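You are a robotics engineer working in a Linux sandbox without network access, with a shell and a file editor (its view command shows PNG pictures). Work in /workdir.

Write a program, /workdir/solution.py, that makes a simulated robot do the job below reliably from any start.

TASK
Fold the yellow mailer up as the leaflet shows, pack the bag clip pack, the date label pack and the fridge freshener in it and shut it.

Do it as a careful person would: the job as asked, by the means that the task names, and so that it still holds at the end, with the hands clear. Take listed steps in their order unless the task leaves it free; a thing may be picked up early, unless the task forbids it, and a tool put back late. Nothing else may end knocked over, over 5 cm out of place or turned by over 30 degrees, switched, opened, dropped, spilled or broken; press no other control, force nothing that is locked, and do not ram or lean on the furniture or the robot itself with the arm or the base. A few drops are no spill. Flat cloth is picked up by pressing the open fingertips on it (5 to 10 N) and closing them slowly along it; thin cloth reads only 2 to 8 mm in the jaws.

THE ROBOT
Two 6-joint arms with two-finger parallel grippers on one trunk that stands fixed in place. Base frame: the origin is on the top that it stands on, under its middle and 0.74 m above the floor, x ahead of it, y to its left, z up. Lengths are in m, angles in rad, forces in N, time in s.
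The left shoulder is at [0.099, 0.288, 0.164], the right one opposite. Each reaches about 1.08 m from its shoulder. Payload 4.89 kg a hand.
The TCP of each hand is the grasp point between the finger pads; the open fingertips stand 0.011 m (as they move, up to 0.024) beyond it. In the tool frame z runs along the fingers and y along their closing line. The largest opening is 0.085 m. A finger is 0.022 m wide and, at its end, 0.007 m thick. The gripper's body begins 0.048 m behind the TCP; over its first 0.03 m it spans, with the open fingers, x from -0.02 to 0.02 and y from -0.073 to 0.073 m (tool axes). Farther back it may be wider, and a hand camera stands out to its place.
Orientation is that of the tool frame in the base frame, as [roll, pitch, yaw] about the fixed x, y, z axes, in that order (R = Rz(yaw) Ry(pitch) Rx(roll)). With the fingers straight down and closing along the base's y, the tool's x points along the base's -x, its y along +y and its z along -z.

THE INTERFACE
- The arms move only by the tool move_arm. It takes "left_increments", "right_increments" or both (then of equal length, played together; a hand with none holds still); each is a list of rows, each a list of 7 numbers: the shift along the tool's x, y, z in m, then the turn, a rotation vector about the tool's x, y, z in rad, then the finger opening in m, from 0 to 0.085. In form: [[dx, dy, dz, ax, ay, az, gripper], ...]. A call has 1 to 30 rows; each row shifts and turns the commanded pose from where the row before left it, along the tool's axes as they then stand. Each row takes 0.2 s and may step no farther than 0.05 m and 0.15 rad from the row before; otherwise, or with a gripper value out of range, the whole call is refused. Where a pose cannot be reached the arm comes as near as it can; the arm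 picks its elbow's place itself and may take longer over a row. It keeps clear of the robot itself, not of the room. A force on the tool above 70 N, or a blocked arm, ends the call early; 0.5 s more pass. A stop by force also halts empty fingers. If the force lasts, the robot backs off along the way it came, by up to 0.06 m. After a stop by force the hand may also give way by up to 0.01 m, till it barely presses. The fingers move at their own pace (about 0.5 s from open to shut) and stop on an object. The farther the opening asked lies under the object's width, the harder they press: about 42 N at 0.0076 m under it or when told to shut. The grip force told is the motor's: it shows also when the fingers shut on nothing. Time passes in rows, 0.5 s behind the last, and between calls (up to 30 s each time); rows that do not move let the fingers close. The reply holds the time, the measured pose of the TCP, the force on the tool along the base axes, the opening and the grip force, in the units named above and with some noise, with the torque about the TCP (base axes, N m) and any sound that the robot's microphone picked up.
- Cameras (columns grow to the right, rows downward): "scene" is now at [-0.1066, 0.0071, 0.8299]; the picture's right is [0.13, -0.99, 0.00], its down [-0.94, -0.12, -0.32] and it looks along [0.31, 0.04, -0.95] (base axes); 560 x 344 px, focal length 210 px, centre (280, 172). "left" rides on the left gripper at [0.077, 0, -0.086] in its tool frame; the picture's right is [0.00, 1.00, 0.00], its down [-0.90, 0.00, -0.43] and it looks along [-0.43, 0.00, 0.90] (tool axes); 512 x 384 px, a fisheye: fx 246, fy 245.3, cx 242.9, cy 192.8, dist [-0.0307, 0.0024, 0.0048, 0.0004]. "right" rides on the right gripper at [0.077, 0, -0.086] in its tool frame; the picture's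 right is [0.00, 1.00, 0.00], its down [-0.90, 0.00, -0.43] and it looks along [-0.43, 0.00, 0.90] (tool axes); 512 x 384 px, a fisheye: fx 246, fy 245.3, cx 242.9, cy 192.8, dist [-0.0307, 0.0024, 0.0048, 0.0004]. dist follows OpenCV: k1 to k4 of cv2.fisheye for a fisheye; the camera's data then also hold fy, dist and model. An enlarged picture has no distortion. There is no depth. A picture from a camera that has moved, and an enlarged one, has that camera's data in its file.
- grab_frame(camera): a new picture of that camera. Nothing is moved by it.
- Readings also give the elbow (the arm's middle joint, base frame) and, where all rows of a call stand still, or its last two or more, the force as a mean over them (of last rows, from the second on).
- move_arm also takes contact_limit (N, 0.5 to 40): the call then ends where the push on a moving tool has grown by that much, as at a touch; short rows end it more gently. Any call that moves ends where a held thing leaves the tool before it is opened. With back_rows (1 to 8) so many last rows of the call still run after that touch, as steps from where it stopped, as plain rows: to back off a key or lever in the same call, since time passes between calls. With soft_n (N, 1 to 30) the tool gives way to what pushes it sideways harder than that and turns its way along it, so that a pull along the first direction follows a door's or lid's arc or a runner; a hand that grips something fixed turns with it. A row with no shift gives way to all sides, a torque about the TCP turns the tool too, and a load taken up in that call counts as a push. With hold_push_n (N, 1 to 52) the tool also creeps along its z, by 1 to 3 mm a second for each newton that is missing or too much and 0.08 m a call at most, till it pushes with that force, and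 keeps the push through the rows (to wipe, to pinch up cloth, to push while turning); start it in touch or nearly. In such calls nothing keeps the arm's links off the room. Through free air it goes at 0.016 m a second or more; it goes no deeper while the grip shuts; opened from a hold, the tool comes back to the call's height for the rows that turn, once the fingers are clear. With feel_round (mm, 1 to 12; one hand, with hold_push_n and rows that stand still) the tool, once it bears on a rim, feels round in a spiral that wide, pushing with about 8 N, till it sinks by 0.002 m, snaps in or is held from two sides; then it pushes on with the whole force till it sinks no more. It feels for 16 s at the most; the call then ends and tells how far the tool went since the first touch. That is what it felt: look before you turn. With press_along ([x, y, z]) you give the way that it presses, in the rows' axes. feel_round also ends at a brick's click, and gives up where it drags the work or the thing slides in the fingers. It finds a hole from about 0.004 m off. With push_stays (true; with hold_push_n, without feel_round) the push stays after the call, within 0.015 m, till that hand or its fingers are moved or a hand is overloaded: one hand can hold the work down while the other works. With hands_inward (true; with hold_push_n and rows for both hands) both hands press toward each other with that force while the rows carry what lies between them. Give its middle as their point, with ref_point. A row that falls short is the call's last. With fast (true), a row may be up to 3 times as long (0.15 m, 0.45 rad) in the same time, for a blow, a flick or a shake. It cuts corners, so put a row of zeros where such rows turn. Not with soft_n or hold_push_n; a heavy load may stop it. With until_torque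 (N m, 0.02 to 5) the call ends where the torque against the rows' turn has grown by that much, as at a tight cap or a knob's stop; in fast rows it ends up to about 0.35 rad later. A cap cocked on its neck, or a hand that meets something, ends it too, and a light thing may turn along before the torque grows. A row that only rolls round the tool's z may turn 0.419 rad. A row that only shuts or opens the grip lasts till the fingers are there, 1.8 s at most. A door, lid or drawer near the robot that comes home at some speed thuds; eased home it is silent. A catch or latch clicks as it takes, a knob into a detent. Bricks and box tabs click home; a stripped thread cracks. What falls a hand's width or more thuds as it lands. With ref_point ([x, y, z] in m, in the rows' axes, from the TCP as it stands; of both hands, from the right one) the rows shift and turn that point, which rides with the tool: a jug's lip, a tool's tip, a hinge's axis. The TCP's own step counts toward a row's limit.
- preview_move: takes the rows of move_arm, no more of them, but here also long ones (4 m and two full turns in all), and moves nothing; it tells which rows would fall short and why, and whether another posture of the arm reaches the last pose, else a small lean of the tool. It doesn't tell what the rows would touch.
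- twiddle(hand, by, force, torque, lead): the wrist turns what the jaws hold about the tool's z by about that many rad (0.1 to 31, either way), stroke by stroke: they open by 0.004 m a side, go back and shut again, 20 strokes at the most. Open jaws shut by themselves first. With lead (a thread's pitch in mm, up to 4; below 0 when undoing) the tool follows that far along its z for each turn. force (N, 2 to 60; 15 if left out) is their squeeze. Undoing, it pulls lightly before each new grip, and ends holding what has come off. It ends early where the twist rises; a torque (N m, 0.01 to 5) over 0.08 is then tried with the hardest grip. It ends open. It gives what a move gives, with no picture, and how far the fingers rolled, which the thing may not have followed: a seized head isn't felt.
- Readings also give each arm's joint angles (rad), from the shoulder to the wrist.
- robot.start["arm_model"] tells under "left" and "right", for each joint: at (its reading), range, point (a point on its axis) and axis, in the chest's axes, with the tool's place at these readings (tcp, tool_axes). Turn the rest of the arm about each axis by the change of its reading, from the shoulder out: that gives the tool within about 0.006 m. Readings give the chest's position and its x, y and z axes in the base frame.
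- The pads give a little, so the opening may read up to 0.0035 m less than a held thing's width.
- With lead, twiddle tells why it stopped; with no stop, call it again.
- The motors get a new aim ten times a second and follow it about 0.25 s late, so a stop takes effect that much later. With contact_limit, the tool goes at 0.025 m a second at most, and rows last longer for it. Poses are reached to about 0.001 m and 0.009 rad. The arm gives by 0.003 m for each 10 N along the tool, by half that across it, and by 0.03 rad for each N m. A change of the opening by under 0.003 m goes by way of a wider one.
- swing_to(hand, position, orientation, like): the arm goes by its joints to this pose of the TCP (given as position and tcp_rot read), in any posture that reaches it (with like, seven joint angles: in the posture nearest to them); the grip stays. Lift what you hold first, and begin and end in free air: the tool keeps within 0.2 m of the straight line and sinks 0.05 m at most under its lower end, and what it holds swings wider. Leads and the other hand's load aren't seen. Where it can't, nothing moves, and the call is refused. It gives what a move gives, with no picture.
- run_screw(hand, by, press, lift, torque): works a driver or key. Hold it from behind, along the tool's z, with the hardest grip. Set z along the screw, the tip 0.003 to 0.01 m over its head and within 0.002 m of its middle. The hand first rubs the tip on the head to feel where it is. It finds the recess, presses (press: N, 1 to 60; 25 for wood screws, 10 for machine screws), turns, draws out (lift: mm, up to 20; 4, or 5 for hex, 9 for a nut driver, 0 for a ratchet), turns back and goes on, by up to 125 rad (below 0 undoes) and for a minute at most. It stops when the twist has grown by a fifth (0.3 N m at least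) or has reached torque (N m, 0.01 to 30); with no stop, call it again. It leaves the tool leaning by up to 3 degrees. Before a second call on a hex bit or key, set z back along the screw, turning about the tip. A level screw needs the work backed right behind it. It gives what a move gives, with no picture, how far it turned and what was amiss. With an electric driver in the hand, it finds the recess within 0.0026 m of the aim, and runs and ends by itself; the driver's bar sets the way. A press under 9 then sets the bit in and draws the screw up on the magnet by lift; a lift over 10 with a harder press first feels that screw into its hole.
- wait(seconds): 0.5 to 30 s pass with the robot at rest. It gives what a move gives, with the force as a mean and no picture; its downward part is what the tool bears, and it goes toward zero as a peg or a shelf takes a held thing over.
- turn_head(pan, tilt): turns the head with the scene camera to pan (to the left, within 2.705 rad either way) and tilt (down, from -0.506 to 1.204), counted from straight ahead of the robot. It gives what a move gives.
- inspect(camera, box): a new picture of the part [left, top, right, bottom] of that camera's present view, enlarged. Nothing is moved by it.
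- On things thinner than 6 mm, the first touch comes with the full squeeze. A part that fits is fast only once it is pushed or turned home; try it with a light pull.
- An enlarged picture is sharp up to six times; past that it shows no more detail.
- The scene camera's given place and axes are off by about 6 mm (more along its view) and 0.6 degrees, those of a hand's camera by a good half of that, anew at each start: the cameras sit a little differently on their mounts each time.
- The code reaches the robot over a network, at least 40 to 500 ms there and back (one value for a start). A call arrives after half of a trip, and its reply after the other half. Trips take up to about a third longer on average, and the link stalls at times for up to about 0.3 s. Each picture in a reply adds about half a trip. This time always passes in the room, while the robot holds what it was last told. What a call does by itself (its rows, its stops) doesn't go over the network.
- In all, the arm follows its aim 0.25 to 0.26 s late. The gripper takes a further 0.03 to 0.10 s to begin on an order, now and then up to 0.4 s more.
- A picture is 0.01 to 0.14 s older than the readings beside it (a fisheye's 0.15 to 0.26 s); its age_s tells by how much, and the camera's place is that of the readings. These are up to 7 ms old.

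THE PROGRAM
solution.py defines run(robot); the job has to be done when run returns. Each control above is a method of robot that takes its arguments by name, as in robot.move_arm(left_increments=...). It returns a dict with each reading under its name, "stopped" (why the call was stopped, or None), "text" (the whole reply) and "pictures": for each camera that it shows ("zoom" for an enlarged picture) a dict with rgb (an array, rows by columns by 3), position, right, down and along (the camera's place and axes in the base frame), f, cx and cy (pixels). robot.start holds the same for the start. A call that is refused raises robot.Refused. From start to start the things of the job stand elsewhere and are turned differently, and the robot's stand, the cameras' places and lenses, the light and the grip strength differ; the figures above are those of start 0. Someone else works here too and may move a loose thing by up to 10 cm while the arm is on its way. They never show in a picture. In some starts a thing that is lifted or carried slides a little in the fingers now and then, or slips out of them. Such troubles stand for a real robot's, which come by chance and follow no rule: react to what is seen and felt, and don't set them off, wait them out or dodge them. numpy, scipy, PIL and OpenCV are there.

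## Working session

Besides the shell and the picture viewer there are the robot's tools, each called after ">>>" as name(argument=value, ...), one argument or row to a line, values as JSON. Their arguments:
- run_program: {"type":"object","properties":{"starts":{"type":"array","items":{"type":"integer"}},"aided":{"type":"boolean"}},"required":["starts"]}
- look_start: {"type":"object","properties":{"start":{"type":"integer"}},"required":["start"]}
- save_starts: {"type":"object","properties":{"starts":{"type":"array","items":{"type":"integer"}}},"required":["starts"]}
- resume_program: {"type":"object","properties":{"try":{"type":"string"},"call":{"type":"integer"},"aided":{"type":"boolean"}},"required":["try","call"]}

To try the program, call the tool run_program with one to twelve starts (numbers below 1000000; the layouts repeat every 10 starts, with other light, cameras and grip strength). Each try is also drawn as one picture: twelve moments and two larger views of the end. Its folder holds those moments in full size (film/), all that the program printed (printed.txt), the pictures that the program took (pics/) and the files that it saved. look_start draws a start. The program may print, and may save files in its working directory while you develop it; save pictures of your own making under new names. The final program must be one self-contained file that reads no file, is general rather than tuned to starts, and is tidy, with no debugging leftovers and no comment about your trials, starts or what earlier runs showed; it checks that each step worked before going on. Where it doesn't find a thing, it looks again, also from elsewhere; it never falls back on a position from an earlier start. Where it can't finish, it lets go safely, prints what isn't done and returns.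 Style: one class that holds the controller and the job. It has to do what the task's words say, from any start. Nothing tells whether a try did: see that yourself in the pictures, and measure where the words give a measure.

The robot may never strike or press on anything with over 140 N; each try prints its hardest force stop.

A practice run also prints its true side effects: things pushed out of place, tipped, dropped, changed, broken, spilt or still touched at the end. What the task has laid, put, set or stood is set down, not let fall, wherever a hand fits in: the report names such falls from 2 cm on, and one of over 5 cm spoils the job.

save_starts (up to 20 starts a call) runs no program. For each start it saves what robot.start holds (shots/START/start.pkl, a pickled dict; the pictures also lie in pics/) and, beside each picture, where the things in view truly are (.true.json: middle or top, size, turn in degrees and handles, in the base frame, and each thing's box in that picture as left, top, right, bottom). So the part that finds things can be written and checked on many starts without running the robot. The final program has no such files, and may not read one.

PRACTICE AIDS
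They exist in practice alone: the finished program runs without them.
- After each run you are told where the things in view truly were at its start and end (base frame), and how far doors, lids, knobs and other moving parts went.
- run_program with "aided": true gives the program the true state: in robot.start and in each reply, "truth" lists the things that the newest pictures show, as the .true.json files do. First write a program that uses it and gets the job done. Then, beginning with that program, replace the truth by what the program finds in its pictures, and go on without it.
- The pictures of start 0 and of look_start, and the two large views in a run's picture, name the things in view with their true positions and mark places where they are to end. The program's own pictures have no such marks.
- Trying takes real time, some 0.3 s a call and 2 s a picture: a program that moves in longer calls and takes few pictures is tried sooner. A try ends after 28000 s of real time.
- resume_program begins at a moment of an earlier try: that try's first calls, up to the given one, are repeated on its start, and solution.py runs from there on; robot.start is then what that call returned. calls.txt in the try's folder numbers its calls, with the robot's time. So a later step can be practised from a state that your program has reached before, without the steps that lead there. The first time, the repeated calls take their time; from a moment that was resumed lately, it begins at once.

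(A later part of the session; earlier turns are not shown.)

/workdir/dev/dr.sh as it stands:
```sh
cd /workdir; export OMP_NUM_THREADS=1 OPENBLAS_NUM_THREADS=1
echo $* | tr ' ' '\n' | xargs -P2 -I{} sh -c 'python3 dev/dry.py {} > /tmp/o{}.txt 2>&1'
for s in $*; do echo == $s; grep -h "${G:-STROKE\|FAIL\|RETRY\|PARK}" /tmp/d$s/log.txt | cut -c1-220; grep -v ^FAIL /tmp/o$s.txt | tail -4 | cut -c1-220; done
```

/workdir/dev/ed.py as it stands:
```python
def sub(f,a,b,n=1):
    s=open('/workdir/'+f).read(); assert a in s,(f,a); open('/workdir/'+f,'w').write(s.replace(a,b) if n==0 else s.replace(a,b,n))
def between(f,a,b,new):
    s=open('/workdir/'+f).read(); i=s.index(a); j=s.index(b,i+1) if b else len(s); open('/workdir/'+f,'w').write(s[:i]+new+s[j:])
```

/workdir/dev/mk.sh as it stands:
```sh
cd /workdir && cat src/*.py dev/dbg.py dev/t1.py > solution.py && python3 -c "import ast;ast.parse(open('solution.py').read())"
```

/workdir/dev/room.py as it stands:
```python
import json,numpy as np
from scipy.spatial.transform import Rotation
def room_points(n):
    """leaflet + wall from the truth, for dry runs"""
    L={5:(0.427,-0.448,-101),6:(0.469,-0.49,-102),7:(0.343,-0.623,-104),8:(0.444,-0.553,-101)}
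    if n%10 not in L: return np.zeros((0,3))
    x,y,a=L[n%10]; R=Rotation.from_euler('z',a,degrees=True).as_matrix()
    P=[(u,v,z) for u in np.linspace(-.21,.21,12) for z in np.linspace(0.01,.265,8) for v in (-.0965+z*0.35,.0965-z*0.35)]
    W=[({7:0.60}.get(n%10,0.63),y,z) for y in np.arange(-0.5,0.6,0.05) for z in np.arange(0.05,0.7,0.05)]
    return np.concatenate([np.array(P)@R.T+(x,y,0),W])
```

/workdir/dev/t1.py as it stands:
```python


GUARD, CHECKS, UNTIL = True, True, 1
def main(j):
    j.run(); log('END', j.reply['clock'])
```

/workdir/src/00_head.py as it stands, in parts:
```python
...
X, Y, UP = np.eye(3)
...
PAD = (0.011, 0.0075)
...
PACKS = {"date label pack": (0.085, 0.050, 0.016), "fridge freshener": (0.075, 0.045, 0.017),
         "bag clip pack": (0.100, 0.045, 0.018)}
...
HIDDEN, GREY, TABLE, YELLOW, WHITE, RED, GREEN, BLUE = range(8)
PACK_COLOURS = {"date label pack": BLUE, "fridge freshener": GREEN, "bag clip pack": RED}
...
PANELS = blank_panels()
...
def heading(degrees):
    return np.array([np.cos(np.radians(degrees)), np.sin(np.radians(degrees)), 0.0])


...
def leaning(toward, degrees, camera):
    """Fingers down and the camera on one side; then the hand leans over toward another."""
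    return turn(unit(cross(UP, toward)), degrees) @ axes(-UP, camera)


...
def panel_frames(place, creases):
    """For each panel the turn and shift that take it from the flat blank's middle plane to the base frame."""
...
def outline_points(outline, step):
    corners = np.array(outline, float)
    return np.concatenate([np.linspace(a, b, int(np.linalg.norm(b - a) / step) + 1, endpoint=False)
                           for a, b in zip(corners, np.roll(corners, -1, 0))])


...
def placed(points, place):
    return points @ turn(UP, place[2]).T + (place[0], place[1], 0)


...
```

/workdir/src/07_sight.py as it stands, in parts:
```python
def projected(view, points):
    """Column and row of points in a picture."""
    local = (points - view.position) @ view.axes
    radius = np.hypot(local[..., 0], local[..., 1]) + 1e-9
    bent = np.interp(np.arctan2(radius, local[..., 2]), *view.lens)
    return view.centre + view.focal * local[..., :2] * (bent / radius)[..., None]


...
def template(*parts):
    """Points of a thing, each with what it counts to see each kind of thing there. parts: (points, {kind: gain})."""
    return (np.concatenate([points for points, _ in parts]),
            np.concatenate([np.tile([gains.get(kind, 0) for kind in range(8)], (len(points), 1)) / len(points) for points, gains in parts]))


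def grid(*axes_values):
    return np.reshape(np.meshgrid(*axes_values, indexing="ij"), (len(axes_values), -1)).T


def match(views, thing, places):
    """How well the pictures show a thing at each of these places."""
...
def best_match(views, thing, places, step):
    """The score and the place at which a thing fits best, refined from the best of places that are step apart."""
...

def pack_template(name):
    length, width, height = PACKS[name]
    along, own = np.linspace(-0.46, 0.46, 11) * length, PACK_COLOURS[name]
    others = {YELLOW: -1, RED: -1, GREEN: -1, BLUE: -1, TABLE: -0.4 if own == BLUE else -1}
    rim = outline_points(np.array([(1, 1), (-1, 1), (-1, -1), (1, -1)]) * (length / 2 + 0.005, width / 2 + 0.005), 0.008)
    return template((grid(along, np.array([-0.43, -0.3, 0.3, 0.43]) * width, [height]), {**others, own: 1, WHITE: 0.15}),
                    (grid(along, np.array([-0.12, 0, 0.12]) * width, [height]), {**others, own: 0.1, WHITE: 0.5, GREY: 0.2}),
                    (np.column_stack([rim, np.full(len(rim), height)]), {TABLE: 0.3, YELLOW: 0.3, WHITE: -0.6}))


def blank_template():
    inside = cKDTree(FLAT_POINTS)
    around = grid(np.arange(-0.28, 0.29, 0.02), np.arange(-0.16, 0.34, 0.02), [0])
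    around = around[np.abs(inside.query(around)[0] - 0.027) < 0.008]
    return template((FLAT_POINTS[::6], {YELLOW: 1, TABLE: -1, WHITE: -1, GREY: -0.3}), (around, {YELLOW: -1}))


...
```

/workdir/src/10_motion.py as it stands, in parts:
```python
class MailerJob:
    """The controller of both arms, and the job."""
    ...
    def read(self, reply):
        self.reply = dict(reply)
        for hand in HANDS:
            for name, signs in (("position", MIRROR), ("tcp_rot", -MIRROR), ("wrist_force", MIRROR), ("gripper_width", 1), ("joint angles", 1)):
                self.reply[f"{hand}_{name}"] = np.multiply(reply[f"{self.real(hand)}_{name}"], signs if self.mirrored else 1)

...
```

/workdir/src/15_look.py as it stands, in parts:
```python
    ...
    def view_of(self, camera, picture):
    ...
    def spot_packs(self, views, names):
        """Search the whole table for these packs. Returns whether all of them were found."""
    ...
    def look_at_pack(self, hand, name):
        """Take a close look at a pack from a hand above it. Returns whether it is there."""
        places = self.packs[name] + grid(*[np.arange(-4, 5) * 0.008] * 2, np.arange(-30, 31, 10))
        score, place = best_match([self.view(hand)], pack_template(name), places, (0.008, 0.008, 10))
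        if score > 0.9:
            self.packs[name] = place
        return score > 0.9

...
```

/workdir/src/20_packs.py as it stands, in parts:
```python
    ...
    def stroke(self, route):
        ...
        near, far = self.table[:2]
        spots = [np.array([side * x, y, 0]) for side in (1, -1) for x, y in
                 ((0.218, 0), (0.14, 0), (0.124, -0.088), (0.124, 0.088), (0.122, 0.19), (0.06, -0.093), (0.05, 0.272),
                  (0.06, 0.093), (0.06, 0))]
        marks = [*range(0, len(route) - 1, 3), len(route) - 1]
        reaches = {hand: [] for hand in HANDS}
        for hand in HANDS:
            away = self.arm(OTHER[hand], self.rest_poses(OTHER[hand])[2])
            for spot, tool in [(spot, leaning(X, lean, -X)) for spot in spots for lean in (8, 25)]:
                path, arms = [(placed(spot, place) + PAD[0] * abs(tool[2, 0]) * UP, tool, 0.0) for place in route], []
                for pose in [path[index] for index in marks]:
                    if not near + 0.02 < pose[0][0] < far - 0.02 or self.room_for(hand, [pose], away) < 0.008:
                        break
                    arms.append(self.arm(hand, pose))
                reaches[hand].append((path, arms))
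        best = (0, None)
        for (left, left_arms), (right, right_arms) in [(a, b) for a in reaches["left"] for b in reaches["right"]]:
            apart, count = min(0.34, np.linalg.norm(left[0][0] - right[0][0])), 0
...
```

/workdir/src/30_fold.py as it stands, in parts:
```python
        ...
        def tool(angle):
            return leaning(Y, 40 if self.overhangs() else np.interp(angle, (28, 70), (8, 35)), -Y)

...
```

>>> run_program(
  starts=[3,6],
  aided=true,
)

```text
start 3: the program ran to its end; ended at 268 s after 125 calls; force stops 0; side effects: none; picture: runs/064_start3/film.png
truly, at the start (base frame, m): yellow mailer middle [0.232, 0.069, 0.002], turned 76.0 degrees; bag clip pack middle [0.182, -0.338, 0.009], turned -71.0 degrees; yellow mailer inside top [0.228, 0.07, 0.003], turned 76.0 degrees; date label pack middle [0.053, -0.198, 0.008], turned -74.0 degrees; fridge freshener middle [0.287, 0.451, 0.009], turned 50.0 degrees; yellow mailer left front ear middle [0.291, -0.074, 0.002], turned to -0.0 degrees (shut 90.0, open 0.0); yellow mailer right front ear middle [0.351, 0.169, 0.002], turned to -0.0 degrees (shut 90.0, open 0.0); yellow mailer front wall middle [0.322, 0.047, 0.002], turned to -0.0 degrees (shut 90.0, open 0.0); yellow mailer right inner wall middle [0.284, 0.282, 0.002], turned to 0.0 degrees (shut 90.0, open 0.0); yellow mailer right wall top middle [0.275, 0.244, 0.002], turned to 0.0 degrees (shut 90.0, open 0.0); yellow mailer right outer wall middle [0.265, 0.205, 0.002], turned to -0.0 degrees (shut 90.0, open 0.0); yellow mailer left outer wall middle [0.198, -0.067, 0.002], turned to -0.0 degrees (shut 90.0, open 0.0)
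truly, at the end (base frame, m): yellow mailer middle [0.196, -0.15, 0.002], turned -88.0 degrees; bag clip pack middle [0.321, -0.528, 0.009], turned -136.0 degrees; yellow mailer inside top [0.2, -0.15, 0.003], turned -88.0 degrees; date label pack middle [-0.096, -0.175, 0.008], turned 0.0 degrees; fridge freshener middle [0.287, 0.451, 0.009], turned 50.0 degrees; yellow mailer right lid wing middle [0.384, -0.263, 0.002], turned to 0.1 degrees (shut 90.0, open 0.0); yellow mailer right back ear middle [0.291, -0.272, 0.002], turned to 0.0 degrees (shut 90.0, open 0.0); yellow mailer right inner wall middle [0.203, -0.369, 0.002], turned to 0.1 degrees (shut 90.0, open 0.0); yellow mailer right wall top middle [0.202, -0.33, 0.002], turned to 0.2 degrees (shut 90.0, open 0.0); yellow mailer right outer wall middle [0.2, -0.29, 0.002], turned to 0.0 degrees (shut 90.0, open 0.0)
truly, parts that move: yellow mailer left front ear turns from 90 (shut) to 0 (open) degrees: -0 at the start, -0.3 to -0 on the way, 0 at the end; yellow mailer right front ear turns from 90 (shut) to 0 (open) degrees: -0 at the start, -0 to 0.3 on the way, 0.3 at the end; yellow mailer front wall turns from 90 (shut) to 0 (open) degrees: -0 at the start, -0 to 0.2 on the way, 0.1 at the end; yellow mailer right inner wall turns from 90 (shut) to 0 (open) degrees: 0 at the start, 0 to 0.1 on the way, 0.1 at the end; yellow mailer right wall top turns from 90 (shut) to 0 (open) degrees: 0 at the start, 0 to 0.6 on the way, 0.2 at the end; yellow mailer right outer wall turns from 90 (shut) to 0 (open) degrees: -0 at the start, -0.1 to -0 on the way, 0 at the end; yellow mailer left outer wall turns from 90 (shut) to 0 (open) degrees: -0 at the start, -0.2 to -0 on the way, 0 at the end; yellow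 mailer left inner wall turns from 90 (shut) to 0 (open) degrees: 0 at the start, 0 to 0.7 on the way, 0.3 at the end

start 6: the program ran to its end; ended at 317 s after 156 calls; force stops 2, the hardest at 70 N; side effects: none; picture: runs/064_start6/film.png
truly, at the start (base frame, m): yellow mailer middle [0.17, -0.064, 0.002], turned -115.0 degrees; bag clip pack middle [0.002, 0.188, 0.009], turned -103.0 degrees; yellow mailer inside top [0.173, -0.065, 0.003], turned -115.0 degrees; date label pack middle [0.151, 0.232, 0.008], turned -128.0 degrees; fridge freshener middle [0.231, -0.327, 0.009], turned -81.0 degrees; mailer leaflet middle [0.469, -0.49, 0.133], turned -102.0 degrees; yellow mailer tuck flap middle [0.416, -0.179, 0.002], turned to -0.0 degrees (shut 90.0, open 0.0); yellow mailer right lid wing middle [0.286, -0.249, 0.002], turned to 0.0 degrees (shut 90.0, open 0.0); yellow mailer lid middle [0.337, -0.142, 0.002], turned to -0.0 degrees (shut 90.0, open 0.0); yellow mailer left lid wing middle [0.387, -0.033, 0.002], turned to 0.0 degrees (shut 90.0, open 0.0); yellow mailer right back ear middle [0.2, -0.216, 0.002], turned to 0.0 degrees (shut 90.0, open 0.0); yellow mailer back wall middle [0.254, -0.103, 0.002], turned to -0.0 degrees (shut 90.0, open 0.0); yellow mailer left back ear middle [0.305, 0.011, 0.002], turned to 0.0 degrees (shut 90.0, open 0.0); yellow mailer left inner wall middle [0.262, 0.135, 0.002], turned to 0.0 degrees (shut 90.0, open 0.0); yellow mailer left wall top middle [0.246, 0.099, 0.002], turned to 0.0 degrees (shut 90.0, open 0.0)
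truly, at the end (base frame, m): yellow mailer middle [0.198, 0.15, 0.002], turned -90.0 degrees; bag clip pack middle [0.002, 0.188, 0.009], turned -103.0 degrees; yellow mailer inside top [0.202, 0.15, 0.003], turned -90.0 degrees; date label pack middle [0.42, 0.419, 0.008], turned -90.0 degrees; fridge freshener middle [0.222, -0.651, 0.009], turned -180.0 degrees; mailer leaflet middle [0.469, -0.49, 0.133], turned -102.0 degrees; yellow mailer left lid wing middle [0.382, 0.27, 0.002], turned to 0.2 degrees (shut 90.0, open 0.0); yellow mailer left back ear middle [0.289, 0.276, 0.002], turned to 0.0 degrees (shut 90.0, open 0.0); yellow mailer left inner wall middle [0.198, 0.369, 0.002], turned to 0.0 degrees (shut 90.0, open 0.0); yellow mailer left wall top middle [0.198, 0.33, 0.002], turned to -0.0 degrees (shut 90.0, open 0.0); yellow mailer left outer wall middle [0.198, 0.29, 0.002], turned to 0.0 degrees (shut 90.0, open 0.0)
truly, parts that move: yellow mailer tuck flap turns from 90 (shut) to 0 (open) degrees: -0 at the start, -0 to -0 on the way, 0 at the end; yellow mailer right lid wing turns from 90 (shut) to 0 (open) degrees: 0 at the start, 0 to 0.3 on the way, 0.3 at the end; yellow mailer lid turns from 90 (shut) to 0 (open) degrees: -0 at the start, -0.1 to 0.1 on the way, -0 at the end; yellow mailer left lid wing turns from 90 (shut) to 0 (open) degrees: 0 at the start, 0 to 0.2 on the way, 0.2 at the end; yellow mailer right back ear turns from 90 (shut) to 0 (open) degrees: 0 at the start, 0 to 0.3 on the way, 0.3 at the end; yellow mailer back wall turns from 90 (shut) to 0 (open) degrees: -0 at the start, -0 to 0.1 on the way, -0 at the end; yellow mailer left back ear turns from 90 (shut) to 0 (open) degrees: 0 at the start, -0.1 to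 0.1 on the way, 0 at the end; yellow mailer left inner wall turns from 90 (shut) to 0 (open) degrees: 0 at the start, 0 to 0 on the way, 0 at the end
```

```bash
cd /workdir; for s in 3 6; do echo == $s; grep -v " travel \| bear_down \| lean_on " runs/064_start$s/log.txt | cut -c1-260; done
```

```text
== 3
#### MARK 0 survey () clock 0.0
3.1 survey l [592 269 400] e [ 0.4 -1.2  0.2] F [0 0 0] w85.2  
3.1 survey r [ 501 -149  399] e [-0.2 -0.5 -1.2] F [0 0 0] w85.1  
  leaflet (np.float64(3.114652014652015), array([-0.059 ,  0.4293, 83.7   ]))
15.6 survey l [ 129 -204  403] e [-1.1  1.1  2.8] F [1 0 0] w85.1  
15.6 survey r [-255 -390  398] e [ 0.6  0.8 -2.5] F [0 0 0] w85.2  
  leaflet (np.float64(2.757875457875458), array([-0.0587, -0.4255, 96.9   ]))
  leaflet (np.float64(3.4051282051282055), array([-0.0585, -0.4362, 96.9   ]))
  spot 10 [('dat', array([ 0.052,  0.195, 73.95 ]), np.float64(2.3)), ('fri', array([  0.286,  -0.452, 130.35 ]), np.float64(5.9)), ('bag', array([ 0.179,  0.33 , 67.35 ]), np.float64(1.8))]
  LOOK 1 locate clock 31.4 pics 3 cpu 1 share 0.94 err [ 4.5  1.1 -0.2]
  TRUTH locate M[0. 5. 2.]/104.0/t0
#### MARK 1 lay_out () clock 31.4
PARK date label pack ('left', (1, -15, 0), array([-0.1  ,  0.175,  0.   ]))
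PARK bag clip pack None
  LOOK 2 look_at_pack clock 60.2 pics 1 cpu 0 dat [ 0.4 -5.4  0.8]
62.6 take l [293 121  27] e [1.  2.4 0.5] F [ 1 -1  0] w71.8  
64.6 take l [298 115   2] e [ 0.6  0.1 -0.5] F [1 0 1] w71.8  
66.7 take l [298 115   3] e [-0.1 -0.   0.4] F [1 0 0] w49.0/36N  
68.4 take l [297 115  48] e [-0.9 -0.4  0.5] F [ 0  0 -1] w49.0/36N  
74.2 set_down l [314 267  12] e [-1.6 -0.9 -1.1] F [0 0 0] w49.0/36N  
76.2 set_down l [317 270   3] e [0.7 1.6 7.8] F [0 0 2] w49.0/36N  5 (right hand): the force on the tool changed by as much as was asked; the commanded pose now lies on the row's line, as far along as the tool got
77.6 set_down l [317 270   3] e [ 0.1 -0.   0. ] F [0 1 0] w71.9  
79.4 set_down l [320 283  61] e [-0.8 -1.9 -0.2] F [1 0 0] w71.9  
PARK bag clip pack None
  LOOK 3 look_at_pack clock 88.2 pics 1 cpu 0 bag [-1.3 -2.6  0.8]
91.0 press l [404 -41  19] e [-0.9  0.9  0.9] F [0 1 0] w0.1  
95.8 drag_pack l [ 318 -143   19] e [ 0.9 -0.9  2.5] F [ 3  3 10] w0.1  
96.9 release l [ 319 -144   21] e [ 0.9 -0.2 -0. ] F [-1  0  0] w0.1  
98.3 release l [ 318 -143   69] e [-1.2  0.3 -1.5] F [0 1 0] w0.1  
  LOOK 4 look_at_pack clock 98.3 pics 1 cpu 0 bag [-2.  -2.5  0.2]
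PARK drag bag clip pack [ 0.1787  0.3304 67.35  ] [ 0.3     0.2765 69.25  ]
PARK bag clip pack ('left', (1, -15, 0), array([  0.325,   0.525, 135.   ]))
  LOOK 5 look_at_pack clock 104.7 pics 1 cpu 0 bag [-1.  -7.  -1.6]
107.1 take l [ 310 -139   28] e [-0.1  1.1  1.1] F [-1  0  1] w67.2  
109.0 take l [ 316 -145    4] e [ 1.2 -1.   0.6] F [1 0 0] w67.2  
110.9 take l [ 316 -145    5] e [-0.2  0.2  0.4] F [1 1 3] w44.3/36N  
112.7 take l [ 316 -143   50] e [-0.3  1.8  0.7] F [-1 -1 -1] w44.3/36N  
   (going on)
119.4 set_down l [ 557 -228   14] e [ 2.  -0.7  0.5] F [ 0  0 -1] w44.3/36N  
121.5 set_down l [ 555 -226    5] e [-0.5  0.6  9.1] F [ 0 -2  0] w44.3/36N  6 (right hand): the force on the tool changed
122.9 set_down l [ 555 -226    5] e [ 0.   0.  -0.1] F [0 1 0] w67.1  
124.7 set_down l [ 542 -235   62] e [ 0.5 -0.1 -0.5] F [-1  1  0] w67.1  
STROKE [  0.2365  -0.0679 103.7884] 37 43 [(array([124., -88.,   5.]), np.float64(-0.4)), (array([-124.,   88.,    5.]), np.float64(-0.4))]
  LOOK 6 confirm clock 133.7 pics 3 cpu 0 share 0.88 err [ 4.5  1.1 -0.2]
138.2 slide_blank l [124 -90   7] e [ 0.3 -1.9  5. ] F [ 3  4 17] w0.1  
138.2 slide_blank r [-124   87    6] e [-0.2 -1.2  4.8] F [ 0  8 24] w0.0  
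147.9 slide_blank l [148 134   6] e [ 1.  -1.3  5.5] F [ 8  5 26] w0.1  
147.9 slide_blank r [ 236 -158    7] e [-0.7 -2.1  3.7] F [-8 -1 18] w0.0  
149.5 slide_blank l [146 134  61] e [-1.1 -1.4 -0.2] F [ 0 -1  1] w0.1  
149.5 slide_blank r [ 237 -158   63] e [ 0.2 -2.1 -0. ] F [ 0  0 -1] w0.0  
  LOOK 7 locate clock 149.5 pics 3 cpu 1 share 0.80 err [ 3.  -0.9 -0.5]
  TRUTH locate M[ 2. -2.  2.]/-143.0/t0
STROKE [  0.253    0.0661 216.4621] 13 15 [(array([-140.,    0.,    5.]), np.float64(-0.4)), (array([218.,   0.,   5.]), np.float64(-0.4))]
  LOOK 8 confirm clock 167.7 pics 3 cpu 1 share 0.83 err [ 3.  -0.9 -0.5]
172.2 slide_blank l [-140    1    7] e [0.4 1.  4.9] F [ 3 -5 18] w0.1  
172.2 slide_blank r [219  -2   7] e [ 0.8 -1.5  5. ] F [ 5  6 18] w0.0  
176.2 slide_blank l [-103 -186    6] e [-1.8  3.   5.3] F [-4  5 16] w0.1  
176.2 slide_blank r [151  65   7] e [ 3.4 -2.6  5.6] F [ 7 -3 25] w0.0  
177.8 slide_blank l [-100 -189   63] e [1.3 0.7 1.8] F [-1  0  1] w0.1  
177.8 slide_blank r [149  64  61] e [ 1.4 -3.4  0. ] F [1 1 0] w0.0  
  LOOK 9 locate clock 177.8 pics 3 cpu 1 share 0.89 err [ 4.2 -0.8 -0.2]
  TRUTH locate M[ 1. -4.  2.]/-112.0/t0
STROKE [  0.2342   0.1192 247.7821] 7 7 [(array([-124.,   88.,    2.]), np.float64(-0.1)), (array([218.,   0.,   2.]), np.float64(-0.1))]
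  LOOK 10 confirm clock 186.8 pics 3 cpu 0 share 0.90 err [ 4.2 -0.8 -0.2]
191.2 slide_blank l [-124   87    3] e [-0.3 -0.9  4.9] F [ 1 -7 20] w0.1  
191.2 slide_blank r [219   0   4] e [0.6 0.3 5.1] F [ 5 -6 17] w0.0  
194.0 slide_blank l [-165  -13    3] e [-1.6  1.3  4.7] F [ 1  6 12] w0.1  
194.0 slide_blank r [188  33   3] e [ 2.  -0.5  5.6] F [ 7 -5 25] w0.0  
195.6 slide_blank l [-165  -17   60] e [-1.1 -3.   1.2] F [-1  0  0] w0.1  
195.6 slide_blank r [187  36  57] e [ 0.8  2.1 -1. ] F [-1 -1  1] w0.0  
  LOOK 11 locate clock 195.6 pics 3 cpu 1 share 0.89 err [ 4.6 -1.3 -0.2]
  TRUTH locate M[-1. -5.  2.]/-96.0/t0
STROKE [  0.2106   0.1447 263.7903] 3 3 [(array([-124.,   88.,    2.]), np.float64(-0.1)), (array([218.,  -0.,   2.]), np.float64(-0.1))]
  LOOK 12 confirm clock 202.6 pics 3 cpu 0 share 0.89 err [ 4.6 -1.3 -0.2]
207.1 slide_blank l [-121   90    3] e [2.7 1.8 4.8] F [-1 -4 20] w0.1  
207.1 slide_blank r [218   2   4] e [-0.2  1.9  5.1] F [ 3 -1 18] w0.0  
209.0 slide_blank l [-135   61    3] e [3.7 3.6 4.7] F [ 3  5 16] w0.1  
209.0 slide_blank r [212   7   3] e [1.3 0.1 5.5] F [ 6 -5 20] w0.0  
210.6 slide_blank l [-135   58   58] e [3.1 0.2 0. ] F [ 0 -1  0] w0.1  
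210.6 slide_blank r [211   8  57] e [ 0.2  1.  -0.8] F [0 0 0] w0.0  
  LOOK 13 locate clock 210.6 pics 3 cpu 1 share 0.89 err [ 3.5 -0.8  0.1]
  TRUTH locate M[-1. -4.  2.]/-92.0/t0
   (going on)
  LOOK 14 calibrate clock 266.8 pics 7 cpu 2 share 0.96 err [-0.1  0.6  0.2] ('scene', array([-3.3,  5.4, -4.9, -0.2, -0.4,  0.1])) ('left', array([ 6.3, -0.4,  0.3,  0.1,  0.1,  0.2])) ('right', array([ 1.8,  0.1,  0.9, -0.1, -0.2, -0.2]))
STOPPED AS ASKED
== 6
#### MARK 0 survey () clock 0.0
3.2 survey l [480 211 399] e [ 0.6 -0.8 -0.7] F [0 0 0] w85.1  
3.2 survey r [ 443 -288  399] e [ 1.7  0.1 -1.3] F [0 0 1] w85.3  
  leaflet (np.float64(4.288522588522588), array([  0.3725,  -0.4472, 256.9   ]))
  leaflet (np.float64(7.4040293040293035), array([  0.3725,  -0.4472, 257.5   ]))
  spot 10 [('dat', array([ 0.148,  0.232, 52.5  ]), np.float64(3.7)), ('fri', array([ 0.227, -0.322, 99.3  ]), np.float64(6.5)), ('bag', array([-0.001,  0.186, 77.4  ]), np.float64(6.1))]
  LOOK 1 locate clock 18.2 pics 3 cpu 1 share 0.94 err [-3.7 -2.1 -0.2]
  TRUTH locate M[-3.  2.  2.]/-115.0/t0
#### MARK 1 lay_out () clock 18.2
PARK date label pack ('left', (-1, -30, 0), array([ 0.42,  0.4 , 90.  ]))
PARK fridge freshener None
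  LOOK 2 look_at_pack clock 44.4 pics 1 cpu 0 dat [-2.6  0.   0.5]
  spot 5 [('fri', array([ 0.232, -0.329, 98.4  ]), np.float64(2.0)), ('bag', array([ 0.001,  0.187, 76.8  ]), np.float64(4.3))]
  spot 10 [('dat', array([ 0.148,  0.23 , 53.4  ]), np.float64(1.5)), ('fri', array([  0.232,  -0.333, 100.2  ]), np.float64(3.5)), ('bag', array([-0.001,  0.187, 75.   ]), np.float64(6.0))]
  LOOK 3 find_packs clock 56.2 pics 12 cpu 3 dat [-3.2 -2.2  1.4] fri [ 0.7 -5.7  1.2] bag [-3.4 -1.  -2. ]
PARK date label pack ('left', (-1, -30, 0), array([ 0.42,  0.4 , 90.  ]))
PARK fridge freshener None
  LOOK 4 look_at_pack clock 73.2 pics 1 cpu 0 dat [-3.2 -2.2  1.4]
  spot 5 [('fri', array([ 0.232, -0.329, 98.55 ]), np.float64(2.0)), ('bag', array([-0.002,  0.188, 76.8  ]), np.float64(4.3))]
  spot 10 [('dat', array([ 0.149,  0.232, 53.4  ]), np.float64(1.9)), ('fri', array([ 0.232, -0.332, 99.45 ]), np.float64(3.5)), ('bag', array([ 0.   ,  0.186, 75.   ]), np.float64(6.2))]
  LOOK 5 find_packs clock 85.4 pics 12 cpu 4 dat [-1.7  0.   1.4] fri [ 0.7 -5.   0.4] bag [-2.  -2.4 -2. ]
PARK date label pack ('left', (-1, -30, 0), array([ 0.42,  0.4 , 90.  ]))
PARK fridge freshener None
  LOOK 6 look_at_pack clock 102.2 pics 1 cpu 0 dat [-11.2 -14.    1.4]
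104.6 take l [-237 -147   26] e [-1.6 -0.2 -0.6] F [1 0 0] w72.1  
106.4 take l [-246 -145    7] e [ 1.2 -0.   0.9] F [ 0 -1  0] w72.1  
107.8 take l [-246 -145    7] e [-0.  -0.1  0.1] F [0 1 0] w49.5/15N  
109.5 take l [-247 -144   51] e [-0.9  0.5 -0.6] F [-1  0 -1] w49.5/16N  
115.3 set_down l [-531   29   15] e [ 0.1 -1.1 -1.1] F [0 0 0] w49.5/15N  
117.2 set_down l [-530   31    7] e [0.7 0.4 9.2] F [-1  1  0] w49.5/14N  5 (left hand): the force on the tool changed by as much as was asked; the commanded pose now lies on the row's line, as far along as the tool got
118.5 set_down l [-530   31    7] e [ 0.   0.  -0.1] F [-1  0  1] w71.5  
120.2 set_down l [-504   43   59] e [-0.2 -0.6 -0.3] F [0 1 0] w71.5  
PARK fridge freshener None
  LOOK 7 look_at_pack clock 132.3 pics 1 cpu 0 fri [ 1.8 -3.6 -0.1]
135.1 press r [212 171  21] e [ 0.8 -1.4  2. ] F [ 2 -1 12] w0.0  
138.0 drag_pack r [114 194  20] e [ 2.1 -0.4  1.9] F [ 6 -1 14] w0.0  
139.2 release r [115 194  21] e [ 1.  -0.7 -1. ] F [-1 -1  0] w0.0  
140.7 release r [114 193  73] e [-1.2 -0.1  1.1] F [ 0 -1  0] w0.0  
  LOOK 8 look_at_pack clock 140.7 pics 1 cpu 0 fri [ 2.6 -3.   1.1]
PARK drag fridge freshener [ 0.2317 -0.332  99.45  ] [  0.2956  -0.252  100.15  ]
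PARK fridge freshener ('right', (1, 0, 0), array([ 0.22, -0.65,  0.  ]))
  LOOK 9 look_at_pack clock 149.1 pics 1 cpu 0 fri [-4.5 -1.5 -2.5]
151.4 take r [116 189  25] e [ 1.1  0.  -0.3] F [ 0  0 -1] w67.1  
153.3 take r [114 189   0] e [-0.3  0.3 -0.7] F [1 0 0] w67.1  
154.6 take r [115 189   1] e [ 0.  -0.1  0.3] F [-1  0  0] w45.3/17N  
156.3 take r [115 189  46] e [ 0.4 -0.4  0.8] F [ 1 -1 -1] w45.3/18N  
163.1 set_down r [504 297  11] e [-1.1  0.3  0.3] F [0 0 0] w45.3/17N  
165.3 set_down r [506 298   0] e [0.5 1.3 7.5] F [1 0 2] w45.3/17N  6 (right hand): the force on the tool changed
166.6 set_down r [506 298   0] e [-0.1 -0.   0. ] F [0 0 0] w67.3  
168.5 set_down r [507 296  60] e [ 1.1 -2.2 -0.3] F [0 0 0] w67.3  
STROKE [   0.1663   -0.0661 -115.2055] 27 27 [(array([-50., 272.,   2.]), np.float64(-0.1)), (array([140.,  -0.,   5.]), np.float64(-0.4))]
  LOOK 10 confirm clock 182.0 pics 3 cpu 1 share 0.90 err [-20.7 -25.1 -12.2]
  note RETRY the mailer has been moved ['lay_out', 'slide_blank', 'confirm', 'record', 'confirm', 'expect']
187.4 draw_back l [-56 282 130] e [ 0.5 -0.7  0.4] F [0 0 0] w0.0  
189.5 draw_back r [123  36 122] e [ 0.1 -0.1  0.1] F [ 0 -1  0] w0.0  
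  LOOK 11 locate clock 189.5 pics 3 cpu 2 share 0.94 err [-1.  -3.4  0. ]
  TRUTH locate M[-4.  0.  2.]/-103.0/t0
STROKE [   0.186    -0.0444 -102.9812] 18 18 [(array([-50., 272.,   2.]), np.float64(-0.1)), (array([140.,   0.,   2.]), np.float64(-0.1))]
  LOOK 12 confirm clock 198.5 pics 3 cpu 1 share 0.93 err [-1.  -3.4  0. ]
202.9 slide_blank l [-49 272   4] e [0.6 0.1 5.2] F [-1 -3 12] w0.0  
202.9 slide_blank r [141   0   3] e [0.6 0.2 4.9] F [ 6  0 16] w0.0  
205.1 slide_blank l [-89 267   4] e [214.3  48.2   7.4] F [0 0 0] w0.0  7 (right hand): the force on the tool passed 
205.1 slide_blank r [106   1   4] e [163.2   4.4   6.5] F [0 0 2] w0.0  7 (right hand): the force on the tool passed 
206.7 slide_blank l [-89 266  63] e [-0.3 -0.4 -0.3] F [0 0 0] w0.0  
206.7 slide_blank r [108  -2  63] e [ 1.9 -2.  -0.7] F [0 0 0] w0.0  
  LOOK 13 locate clock 206.7 pics 3 cpu 1 share 0.92 err [-0.5 -2.3 -0.4]
  TRUTH locate M[-2.  0.  2.]/-100.0/t0
STROKE [   0.1895   -0.0143 -100.3971] 15 15 [(array([-50., 272.,   2.]), np.float64(-0.1)), (array([140.,  -0.,   2.]), np.float64(-0.1))]
  LOOK 14 confirm clock 214.4 pics 3 cpu 0 share 0.93 err [-0.5 -2.3 -0.4]
218.6 slide_blank l [-50 271   4] e [ 0. -1.  5.] F [-1 -4 13] w0.0  
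218.6 slide_blank r [140   0   3] e [ 0.3 -0.5  4.9] F [ 4 -4 18] w0.0  
220.9 slide_blank l [-103  264    4] e [160.   29.8   7.1] F [0 0 1] w0.0  8 (right hand): the force on the tool passed 
220.9 slide_blank r [97  1  4] e [124.1  -0.2   6.4] F [0 0 1] w0.0  8 (right hand): the force on the tool passed 
222.6 slide_blank l [-104  264   63] e [-1.1  0.1 -1.3] F [ 0 -1  0] w0.0  
222.6 slide_blank r [99  0 65] e [ 1.8 -0.3  0.9] F [0 0 0] w0.0  
  LOOK 15 locate clock 222.6 pics 3 cpu 1 share 0.91 err [-0.7 -2.4  0.1]
  TRUTH locate M[-2.  0.  2.]/-97.0/t0
STROKE [  0.1933   0.0246 -96.927 ] 12 12 [(array([-124.,   88.,    2.]), np.float64(-0.1)), (array([218.,  -0.,   2.]), np.float64(-0.1))]
  LOOK 16 confirm clock 231.5 pics 3 cpu 0 share 0.89 err [-0.7 -2.4  0.1]
235.8 slide_blank l [-123   89    4] e [1.1 0.8 5. ] F [-1 -4 16] w0.0  
235.8 slide_blank r [218   0   4] e [-0.1 -0.4  5.2] F [ 4 -6 17] w0.0  
239.5 slide_blank l [-258   61    3] e [2.7 2.8 5.9] F [ 8 -1 20] w0.0  
239.5 slide_blank r [90 13  4] e [0.4 0.  5.8] F [ 5  0 17] w0.0  
241.0 slide_blank l [-261   60   59] e [-0.2  1.5  1.3] F [ 0  0 -1] w0.0  
241.0 slide_blank r [90 13 59] e [0.3 0.3 0.9] F [0 1 0] w0.0  
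  LOOK 17 locate clock 241.0 pics 3 cpu 1 share 0.89 err [-2.  -1.6 -0. ]
  TRUTH locate M[-2.  2.  2.]/-91.0/t0
STROKE [  0.197    0.1344 -91.0267] 3 3 [(array([ 60., -93.,   2.]), np.float64(-0.1)), (array([ 50., 272.,   2.]), np.float64(-0.1))]
  LOOK 18 confirm clock 250.6 pics 3 cpu 1 share 0.89 err [-2.  -1.6 -0. ]
254.8 slide_blank l [ 60 -92   3] e [0.  0.9 4.9] F [-4 -7 20] w0.0  
254.8 slide_blank r [ 51 273   4] e [1.1 0.8 5. ] F [ 1 -3 12] w0.0  
256.8 slide_blank l [ 47 -91   4] e [2.8 3.2 5.1] F [ 5  0 16] w0.0  
256.8 slide_blank r [ 31 273   3] e [3.4 2.4 6.9] F [ 8  0 18] w0.0  
258.3 slide_blank l [ 45 -92  59] e [0.7 1.8 0.8] F [1 0 0] w0.0  
258.3 slide_blank r [ 28 270  58] e [ 0.9 -0.2  1.6] F [-1  0  0] w0.0  
  LOOK 19 locate clock 258.3 pics 3 cpu 1 share 0.90 err [-0.6 -3.  -0.1]
  TRUTH locate M[-3.  1.  2.]/-90.0/t0
  LOOK 20 calibrate clock 316.1 pics 7 cpu 2 share 0.95 err [-0.5  0.1  0. ] ('scene', array([-0.5,  0.7,  1.6, -0.2, -0.2, -0. ])) ('left', array([-3.7,  0.3,  2.8,  0. , -0. , -0. ])) ('right', array([ 2.3,  5.8,  0.6,  0.2, -0.4, -0.3]))
STOPPED AS ASKED
```

```bash
cd /workdir; cat dev/lib.py; cat > dev/rp.py <<'E'
"""offline replay helpers"""
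import sys,glob,pickle; sys.path.insert(0,'/workdir/dev')
import numpy as np, cv2
exec(''.join(open(f).read() for f in sorted(glob.glob('/workdir/src/*.py'))))
np.set_printoptions(precision=3, suppress=True, linewidth=200)
COL=np.array([(0,0,0),(120,120,120),(130,170,200),(255,210,0),(255,255,255),(255,0,0),(0,200,0),(0,0,255)],np.uint8)
def load(path):
    d=pickle.load(open(glob.glob('/workdir/runs/'+path)[0],'rb')); j=MailerJob.__new__(MailerJob); j.__dict__.update(d['before']); j.random=np.random.default_rng(0); j.note=j.check=lambda *a:None
    j.views=[]
    for cam,pic,reply,opening,box in d['shots']:
        j.reply=reply; j.opening=opening; pic={**pic,'rgb':cv2.imdecode(pic['rgb'],-1)}; v=j.view_of(cam,pic); v.rgb=pic['rgb']; j.views.append(v)
    return j,d
def ck(n):
    w = n.split()[2:]; s = {'right': 1, 'left': -1}.get(w[0])
    if s is None: return {'front wall': 'front', 'back wall': 'back', 'lid': 'lid', 'tuck flap': 'flap'}.get(' '.join(w))
    return ({'outer wall': 'outer', 'wall top': 'top', 'inner wall': 'inner', 'front ear': 'front ear', 'back ear': 'back ear', 'lid wing': 'wing'}[' '.join(w[1:])], s)
def true_creases(d): return {ck(n):t['now'] for n,t in d['truth'].items() if 'now' in t}
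def overlay(v,place,creases,col=(255,0,255)):
    im=v.rgb.copy()
    for name,(R,s) in panel_frames(place,creases).items():
        P=np.insert(outline_points(PANELS[name][3],.01),2,0,axis=1)@R.T+s
        cv2.polylines(im,[(projected(v,P)*8).astype(np.int32)],True,col,1,cv2.LINE_AA,3)
    return im
def sheet(ims,cols,scale=1.0):
    h=max(i.shape[0] for i in ims); w=max(i.shape[1] for i in ims); out=np.zeros((h*((len(ims)+cols-1)//cols),w*cols,3),np.uint8)
    for k,i in enumerate(ims): out[k//cols*h:k//cols*h+i.shape[0],k%cols*w:k%cols*w+i.shape[1]]=i
    cv2.imwrite('/workdir/pics/a.png',cv2.resize(out,None,fx=scale,fy=scale,interpolation=cv2.INTER_AREA)[...,::-1])
E
cat > /tmp/a.py <<'E'
exec(open('/workdir/dev/rp.py').read())
ims=[]
for p in ('064_start6/looks/002*','064_start6/looks/006*','064_start3/looks/002*'):
    j,d=load(p); v=j.views[0]; ims+=[v.rgb,COL[v.kinds]]
sheet(ims[::2]+ims[1::2],3,.9)
E
python3 /tmp/a.py
```

```text
import sys,glob,pickle,numpy as np
sys.path.insert(0,'/workdir/dev')
exec(''.join(open(f).read() for f in sorted(glob.glob('/workdir/src/*.py'))))
np.set_printoptions(precision=3, suppress=True, linewidth=200)
from room import room_points
class Refused(Exception): pass
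class R:
    start=pickle.load(open('/workdir/shots/5/start.pkl','rb'))
def job(place,start=7,**cr):
    j=MailerJob(R()); j.place=np.array(place,float); j.room=room_points(start); j.table=(-.14,.58,-.87,.48); return j
def gaps(j,hand,pose,other=None):
    """joints,self,mast,other,room | card vs links, card vs hand body"""
    q=joints_for(hand,*pose[:2])
    if q is None: return None
    o=j.arm(OTHER[hand],other or j.rest_poses(OTHER[hand])[0])
    c=j.clearances(hand,q,pose[2],o,j.room)[:5]
    arm=arm_at(hand,q,pose[2])[2]; pts=j.obstacles(packs=False)[:-len(j.room)-1]
    if not len(pts): return np.round(np.r_[c,1,1]*1000).astype(int)
    return np.round(np.r_[c,point_gap(tuple(p[:8] for p in arm),pts),point_gap(tuple(p[[8,9,12]] for p in arm),pts)]*1000).astype(int)
def hand_sd(pose,P):
    """approx signed distance (m) of points to gripper+camera; pose = shut-tip pose"""
    tip,tool,op=pose if len(pose)==3 else (*pose,0.0)
    L=(P-tip)@tool*1000; x,y,d=L[:,0],abs(L[:,1]),-L[:,2]; h=op*500; sh=tips_short(op)*1000 if op>.012 else 0
    dd=d-sh*np.clip((93-d)/50,0,1)
    yo=np.interp(dd,(0,6,7,48,93,105,125,300),(7.5,7.5,13,31,64,64,40,40))+h*np.interp(dd,(45,93,105),(1,.25,0))
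    yi=np.where(d<75,np.interp(dd,(38,75),(h,max(4,.3*h))),-99)
    xo=np.interp(dd,(38,41,88,91),(11,19.5,19.5,37.5))
    def box(*q):
        q=np.array(q); return np.linalg.norm(np.maximum(q,0),axis=0)+np.minimum(q.max(0),0)
    g=box(abs(x)-xo,y-yo,yi-y,-dd,d-300)
    c=box(abs(x-67)-32,y-18,112-d,d-150)
    return np.minimum(g,c)/1000
def dense(outline,step=.004):
    from matplotlib.path import Path
    o=np.array(outline); G=np.stack(np.meshgrid(np.arange(o[:,0].min(),o[:,0].max(),step*2),np.arange(o[:,1].min(),o[:,1].max(),step*2)),-1).reshape(-1,2)
    G=G[[cv2.pointPolygonTest((o*1000).astype(np.float32),tuple(map(float,g*1000)),False)>0 for g in G]]
    F=np.concatenate([outline_points(outline,step),G]); return np.c_[F,np.zeros(len(F))]
def dense(outline,step=.004):
    o=np.array(outline); G=np.stack(np.meshgrid(np.arange(o[:,0].min(),o[:,0].max(),step*2),np.arange(o[:,1].min(),o[:,1].max(),step*2)),-1).reshape(-1,2)
    G=G[[cv2.pointPolygonTest((o*1000).astype(np.float32),tuple(map(float,g*1000)),False)>0 for g in G]].reshape(-1,2)
    F=np.concatenate([outline_points(outline,step),G]); return np.c_[F,np.zeros(len(F))]
DENSE={n:dense(p[3]) for n,p in PANELS.items()}
def pts(cr,*names):
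    F=panel_frames((0,0,0),{**FLAT,**cr}); return np.concatenate([DENSE[n]@F[n][0].T+F[n][1] for n in names or F])
def sd(pose,cr,*names): return int(round(hand_sd(pose,pts(cr,*names)).min()*1000-1.5))
```

View /workdir/pics/a.png

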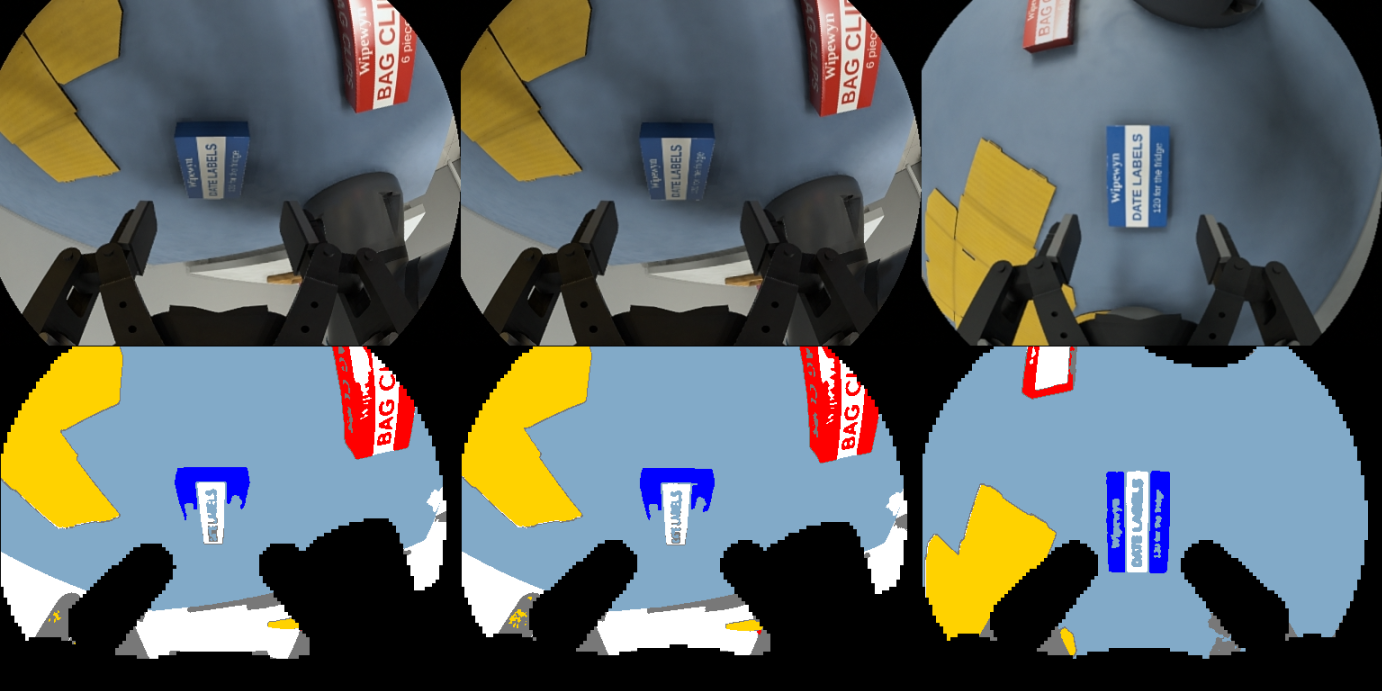

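```bash
cd /workdir; cat > /tmp/e.py <<'E'
import sys; sys.path.insert(0,'/workdir/dev')
from ed import *
between('src/07_sight.py','def pack_template','def blank_template','''def pack_template(name):
    """The top of a pack: a white stripe with print on it between two coloured ones."""
    length, width, height = PACKS[name]
    along, own = np.linspace(-0.47, 0.47, 13) * length, PACK_COLOURS[name]
    others = {YELLOW: -1, RED: -1, GREEN: -1, BLUE: -1, TABLE: -0.2 if own == BLUE else -1}
    rim = outline_points(np.array([(1, 1), (-1, 1), (-1, -1), (1, -1)]) * (length / 2 + 0.005, width / 2 + 0.005), 0.008)
    return template((grid(along, np.array([-0.43, -0.25, 0.25, 0.43]) * width, [height]), {**others, own: 0.9}),
                    (grid(along, np.array([-0.13, 0, 0.13]) * width, [height]), {**others, own: -0.1, WHITE: 0.8, GREY: 0.3}),
                    (np.column_stack([rim, np.full(len(rim), height)]), {TABLE: 0.2, YELLOW: 0.2, WHITE: -0.9}))


''')
sub('src/15_look.py','''        if score > 0.9:
            self.packs[name] = place
        return score > 0.9''','''        if score > 0.65:
            self.packs[name] = place
        return score > 0.65''')
sub('src/20_packs.py','leaning(X, lean, -X)) for spot in spots for lean in (8, 25)]','leaning(heading(side), lean, -X)) for spot in spots for lean, side in ((10, 35), (25, 15))]')
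sub('src/20_packs.py','placed(spot, place) + PAD[0] * abs(tool[2, 0]) * UP','placed(spot, place) + np.abs(tool[2, :2]) @ PAD * UP')
E
python3 /tmp/e.py; cat > /tmp/a.py <<'E'
exec(open('/workdir/dev/rp.py').read())
for p in sorted(glob.glob('/workdir/runs/064*/looks/*look_at_pack*')):
    j,d=load(p[14:]); n=d['args'][1]; t=d['truth'][n]
    sc,pl=best_match(j.views,pack_template(n),j.packs[n] + grid(*[np.arange(-4, 5) * 0.008] * 2, np.arange(-30, 31, 10)),(.008,.008,10))
    print(p[14:],n,round(sc,2),(pl-(*t['centre'][:2],t['yaw']))*(1000,1000,1))
for p in sorted(glob.glob('/workdir/runs/064*/looks/*find_packs*')):
    j,d=load(p[14:]); j.spot_packs(j.views,list(PACKS))
    for n in j.packs: t=d['truth'][n]; print(n,match(j.views,pack_template(n),j.packs[n][None]),(j.packs[n]-(*t['centre'][:2],t['yaw']))*(1000,1000,1))
E
python3 /tmp/a.py
```

```text
064_start3/looks/002_look_at_pack.pkl date label pack 1.7 [ -0.808  -6.8   180.25 ]
064_start3/looks/003_look_at_pack.pkl bag clip pack 1.57 [ -2.8   -5.56 180.15]
064_start3/looks/004_look_at_pack.pkl bag clip pack 1.62 [ -3.04  -4.08 180.55]
064_start3/looks/005_look_at_pack.pkl bag clip pack 1.81 [ -0.8  -5.4 179.8]
064_start6/looks/002_look_at_pack.pkl date label pack 1.05 [-11.6  -15.52 181.7 ]
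064_start6/looks/004_look_at_pack.pkl date label pack 1.04 [-11.64 -15.12 177.  ]
064_start6/looks/006_look_at_pack.pkl date label pack 1.06 [ -2.68  -3.52 179.2 ]
064_start6/looks/007_look_at_pack.pkl fridge freshener 1.23 [  2.48  -5.12 178.55]
064_start6/looks/008_look_at_pack.pkl fridge freshener 1.18 [  4.48  -3.96 182.55]
064_start6/looks/009_look_at_pack.pkl fridge freshener 1.78 [ -2.96  -1.96 181.15]
date label pack [2.001] [ -4.    -3.72 179.6 ]
fridge freshener [3.59] [  0.    -4.28 178.5 ]
bag clip pack [8.695] [ -2.72  -1.   179.8 ]
date label pack [2.397] [ -3.28  -2.28 179.6 ]
fridge freshener [3.571] [  0.72  -4.28 180.3 ]
bag clip pack [9.098] [ -2.    -1.   180.85]
```

```bash
cd /workdir; cat > /tmp/e.py <<'E'
import sys; sys.path.insert(0,'/workdir/dev')
from ed import *
sub('src/07_sight.py','''{TABLE: 0.2, YELLOW: 0.2, WHITE: -0.9}))''','''{TABLE: 0.2, YELLOW: 0.2, WHITE: -0.6}),
                    (grid(np.array([-0.6, -0.54, 0.54, 0.6]) * length, np.array([-0.13, 0.13]) * width, [height]), {WHITE: -0.6}))''')
E
python3 /tmp/e.py; python3 /tmp/a.py; sed -i 's/True, True, 1$/True, True, 99/' dev/t1.py; sh dev/mk.sh;  G="NOWAY\|STROKE\|FAIL\|RETRY" sh dev/dr.sh 4 7
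```

```text
064_start3/looks/002_look_at_pack.pkl date label pack 1.7 [ -0.808  -6.8   180.25 ]
064_start3/looks/003_look_at_pack.pkl bag clip pack 1.57 [ -2.8   -5.56 180.15]
064_start3/looks/004_look_at_pack.pkl bag clip pack 1.62 [ -3.04  -4.08 180.55]
064_start3/looks/005_look_at_pack.pkl bag clip pack 1.81 [ -0.8  -5.4 179.8]
064_start6/looks/002_look_at_pack.pkl date label pack 1.03 [ -3.84  -4.96 179.6 ]
064_start6/looks/004_look_at_pack.pkl date label pack 0.98 [ -2.68  -5.12 177.7 ]
064_start6/looks/006_look_at_pack.pkl date label pack 1.07 [-10.68 -14.56 176.5 ]
064_start6/looks/007_look_at_pack.pkl fridge freshener 1.23 [  2.48  -5.12 178.55]
064_start6/looks/008_look_at_pack.pkl fridge freshener 1.18 [  4.48  -3.96 182.55]
064_start6/looks/009_look_at_pack.pkl fridge freshener 1.78 [ -2.96  -1.96 181.15]
date label pack [2.001] [ -4.    -3.72 179.6 ]
fridge freshener [3.59] [  0.    -4.28 178.5 ]
bag clip pack [8.646] [ -2.   -1.  179.8]
date label pack [2.397] [ -3.28  -2.28 179.6 ]
fridge freshener [3.571] [  0.72  -4.28 180.3 ]
bag clip pack [8.996] [ -2.    -1.72 178.9 ]
== 4
STROKE [   0.188   -0.16  -287.   ] 19 42 [(array([124.,  88.,   5.]), np.float64(-0.4)), (array([-124.,  -88.,    5.]), np.float64(-0.4))]
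STROKE [   0.1911   -0.023  -358.561 ] 24 24 [(array([-60.,  93.,   2.]), np.float64(-0.1)), (array([124., -88.,   5.]), np.float64(-0.4))]
  tight 352.0 ['send', 'release'] (np.float64(0.002), 'other', 'right')
  tight 775.6 ['send', 'fold_flap'] (np.float64(0.002), 'other', 'right')
The mailer is folded, packed and shut.
clock 826.8 calls 358 cpu 23.8 [  0.235   0.    -90.   ] {}
== 7
STROKE [  0.038  -0.175 -93.   ] 29 29 [(array([-124.,   88.,    5.]), np.float64(-0.4)), (array([122., 190.,   5.]), np.float64(-0.4))]
  tight 337.4 ['send', 'release'] (np.float64(0.002), 'other', 'left')
  tight 745.4 ['send', 'fold_flap'] (np.float64(0.002), 'other', 'left')
The mailer is folded, packed and shut.
clock 796.4 calls 355 cpu 14.6 [  0.205   0.    -90.   ] {}
```

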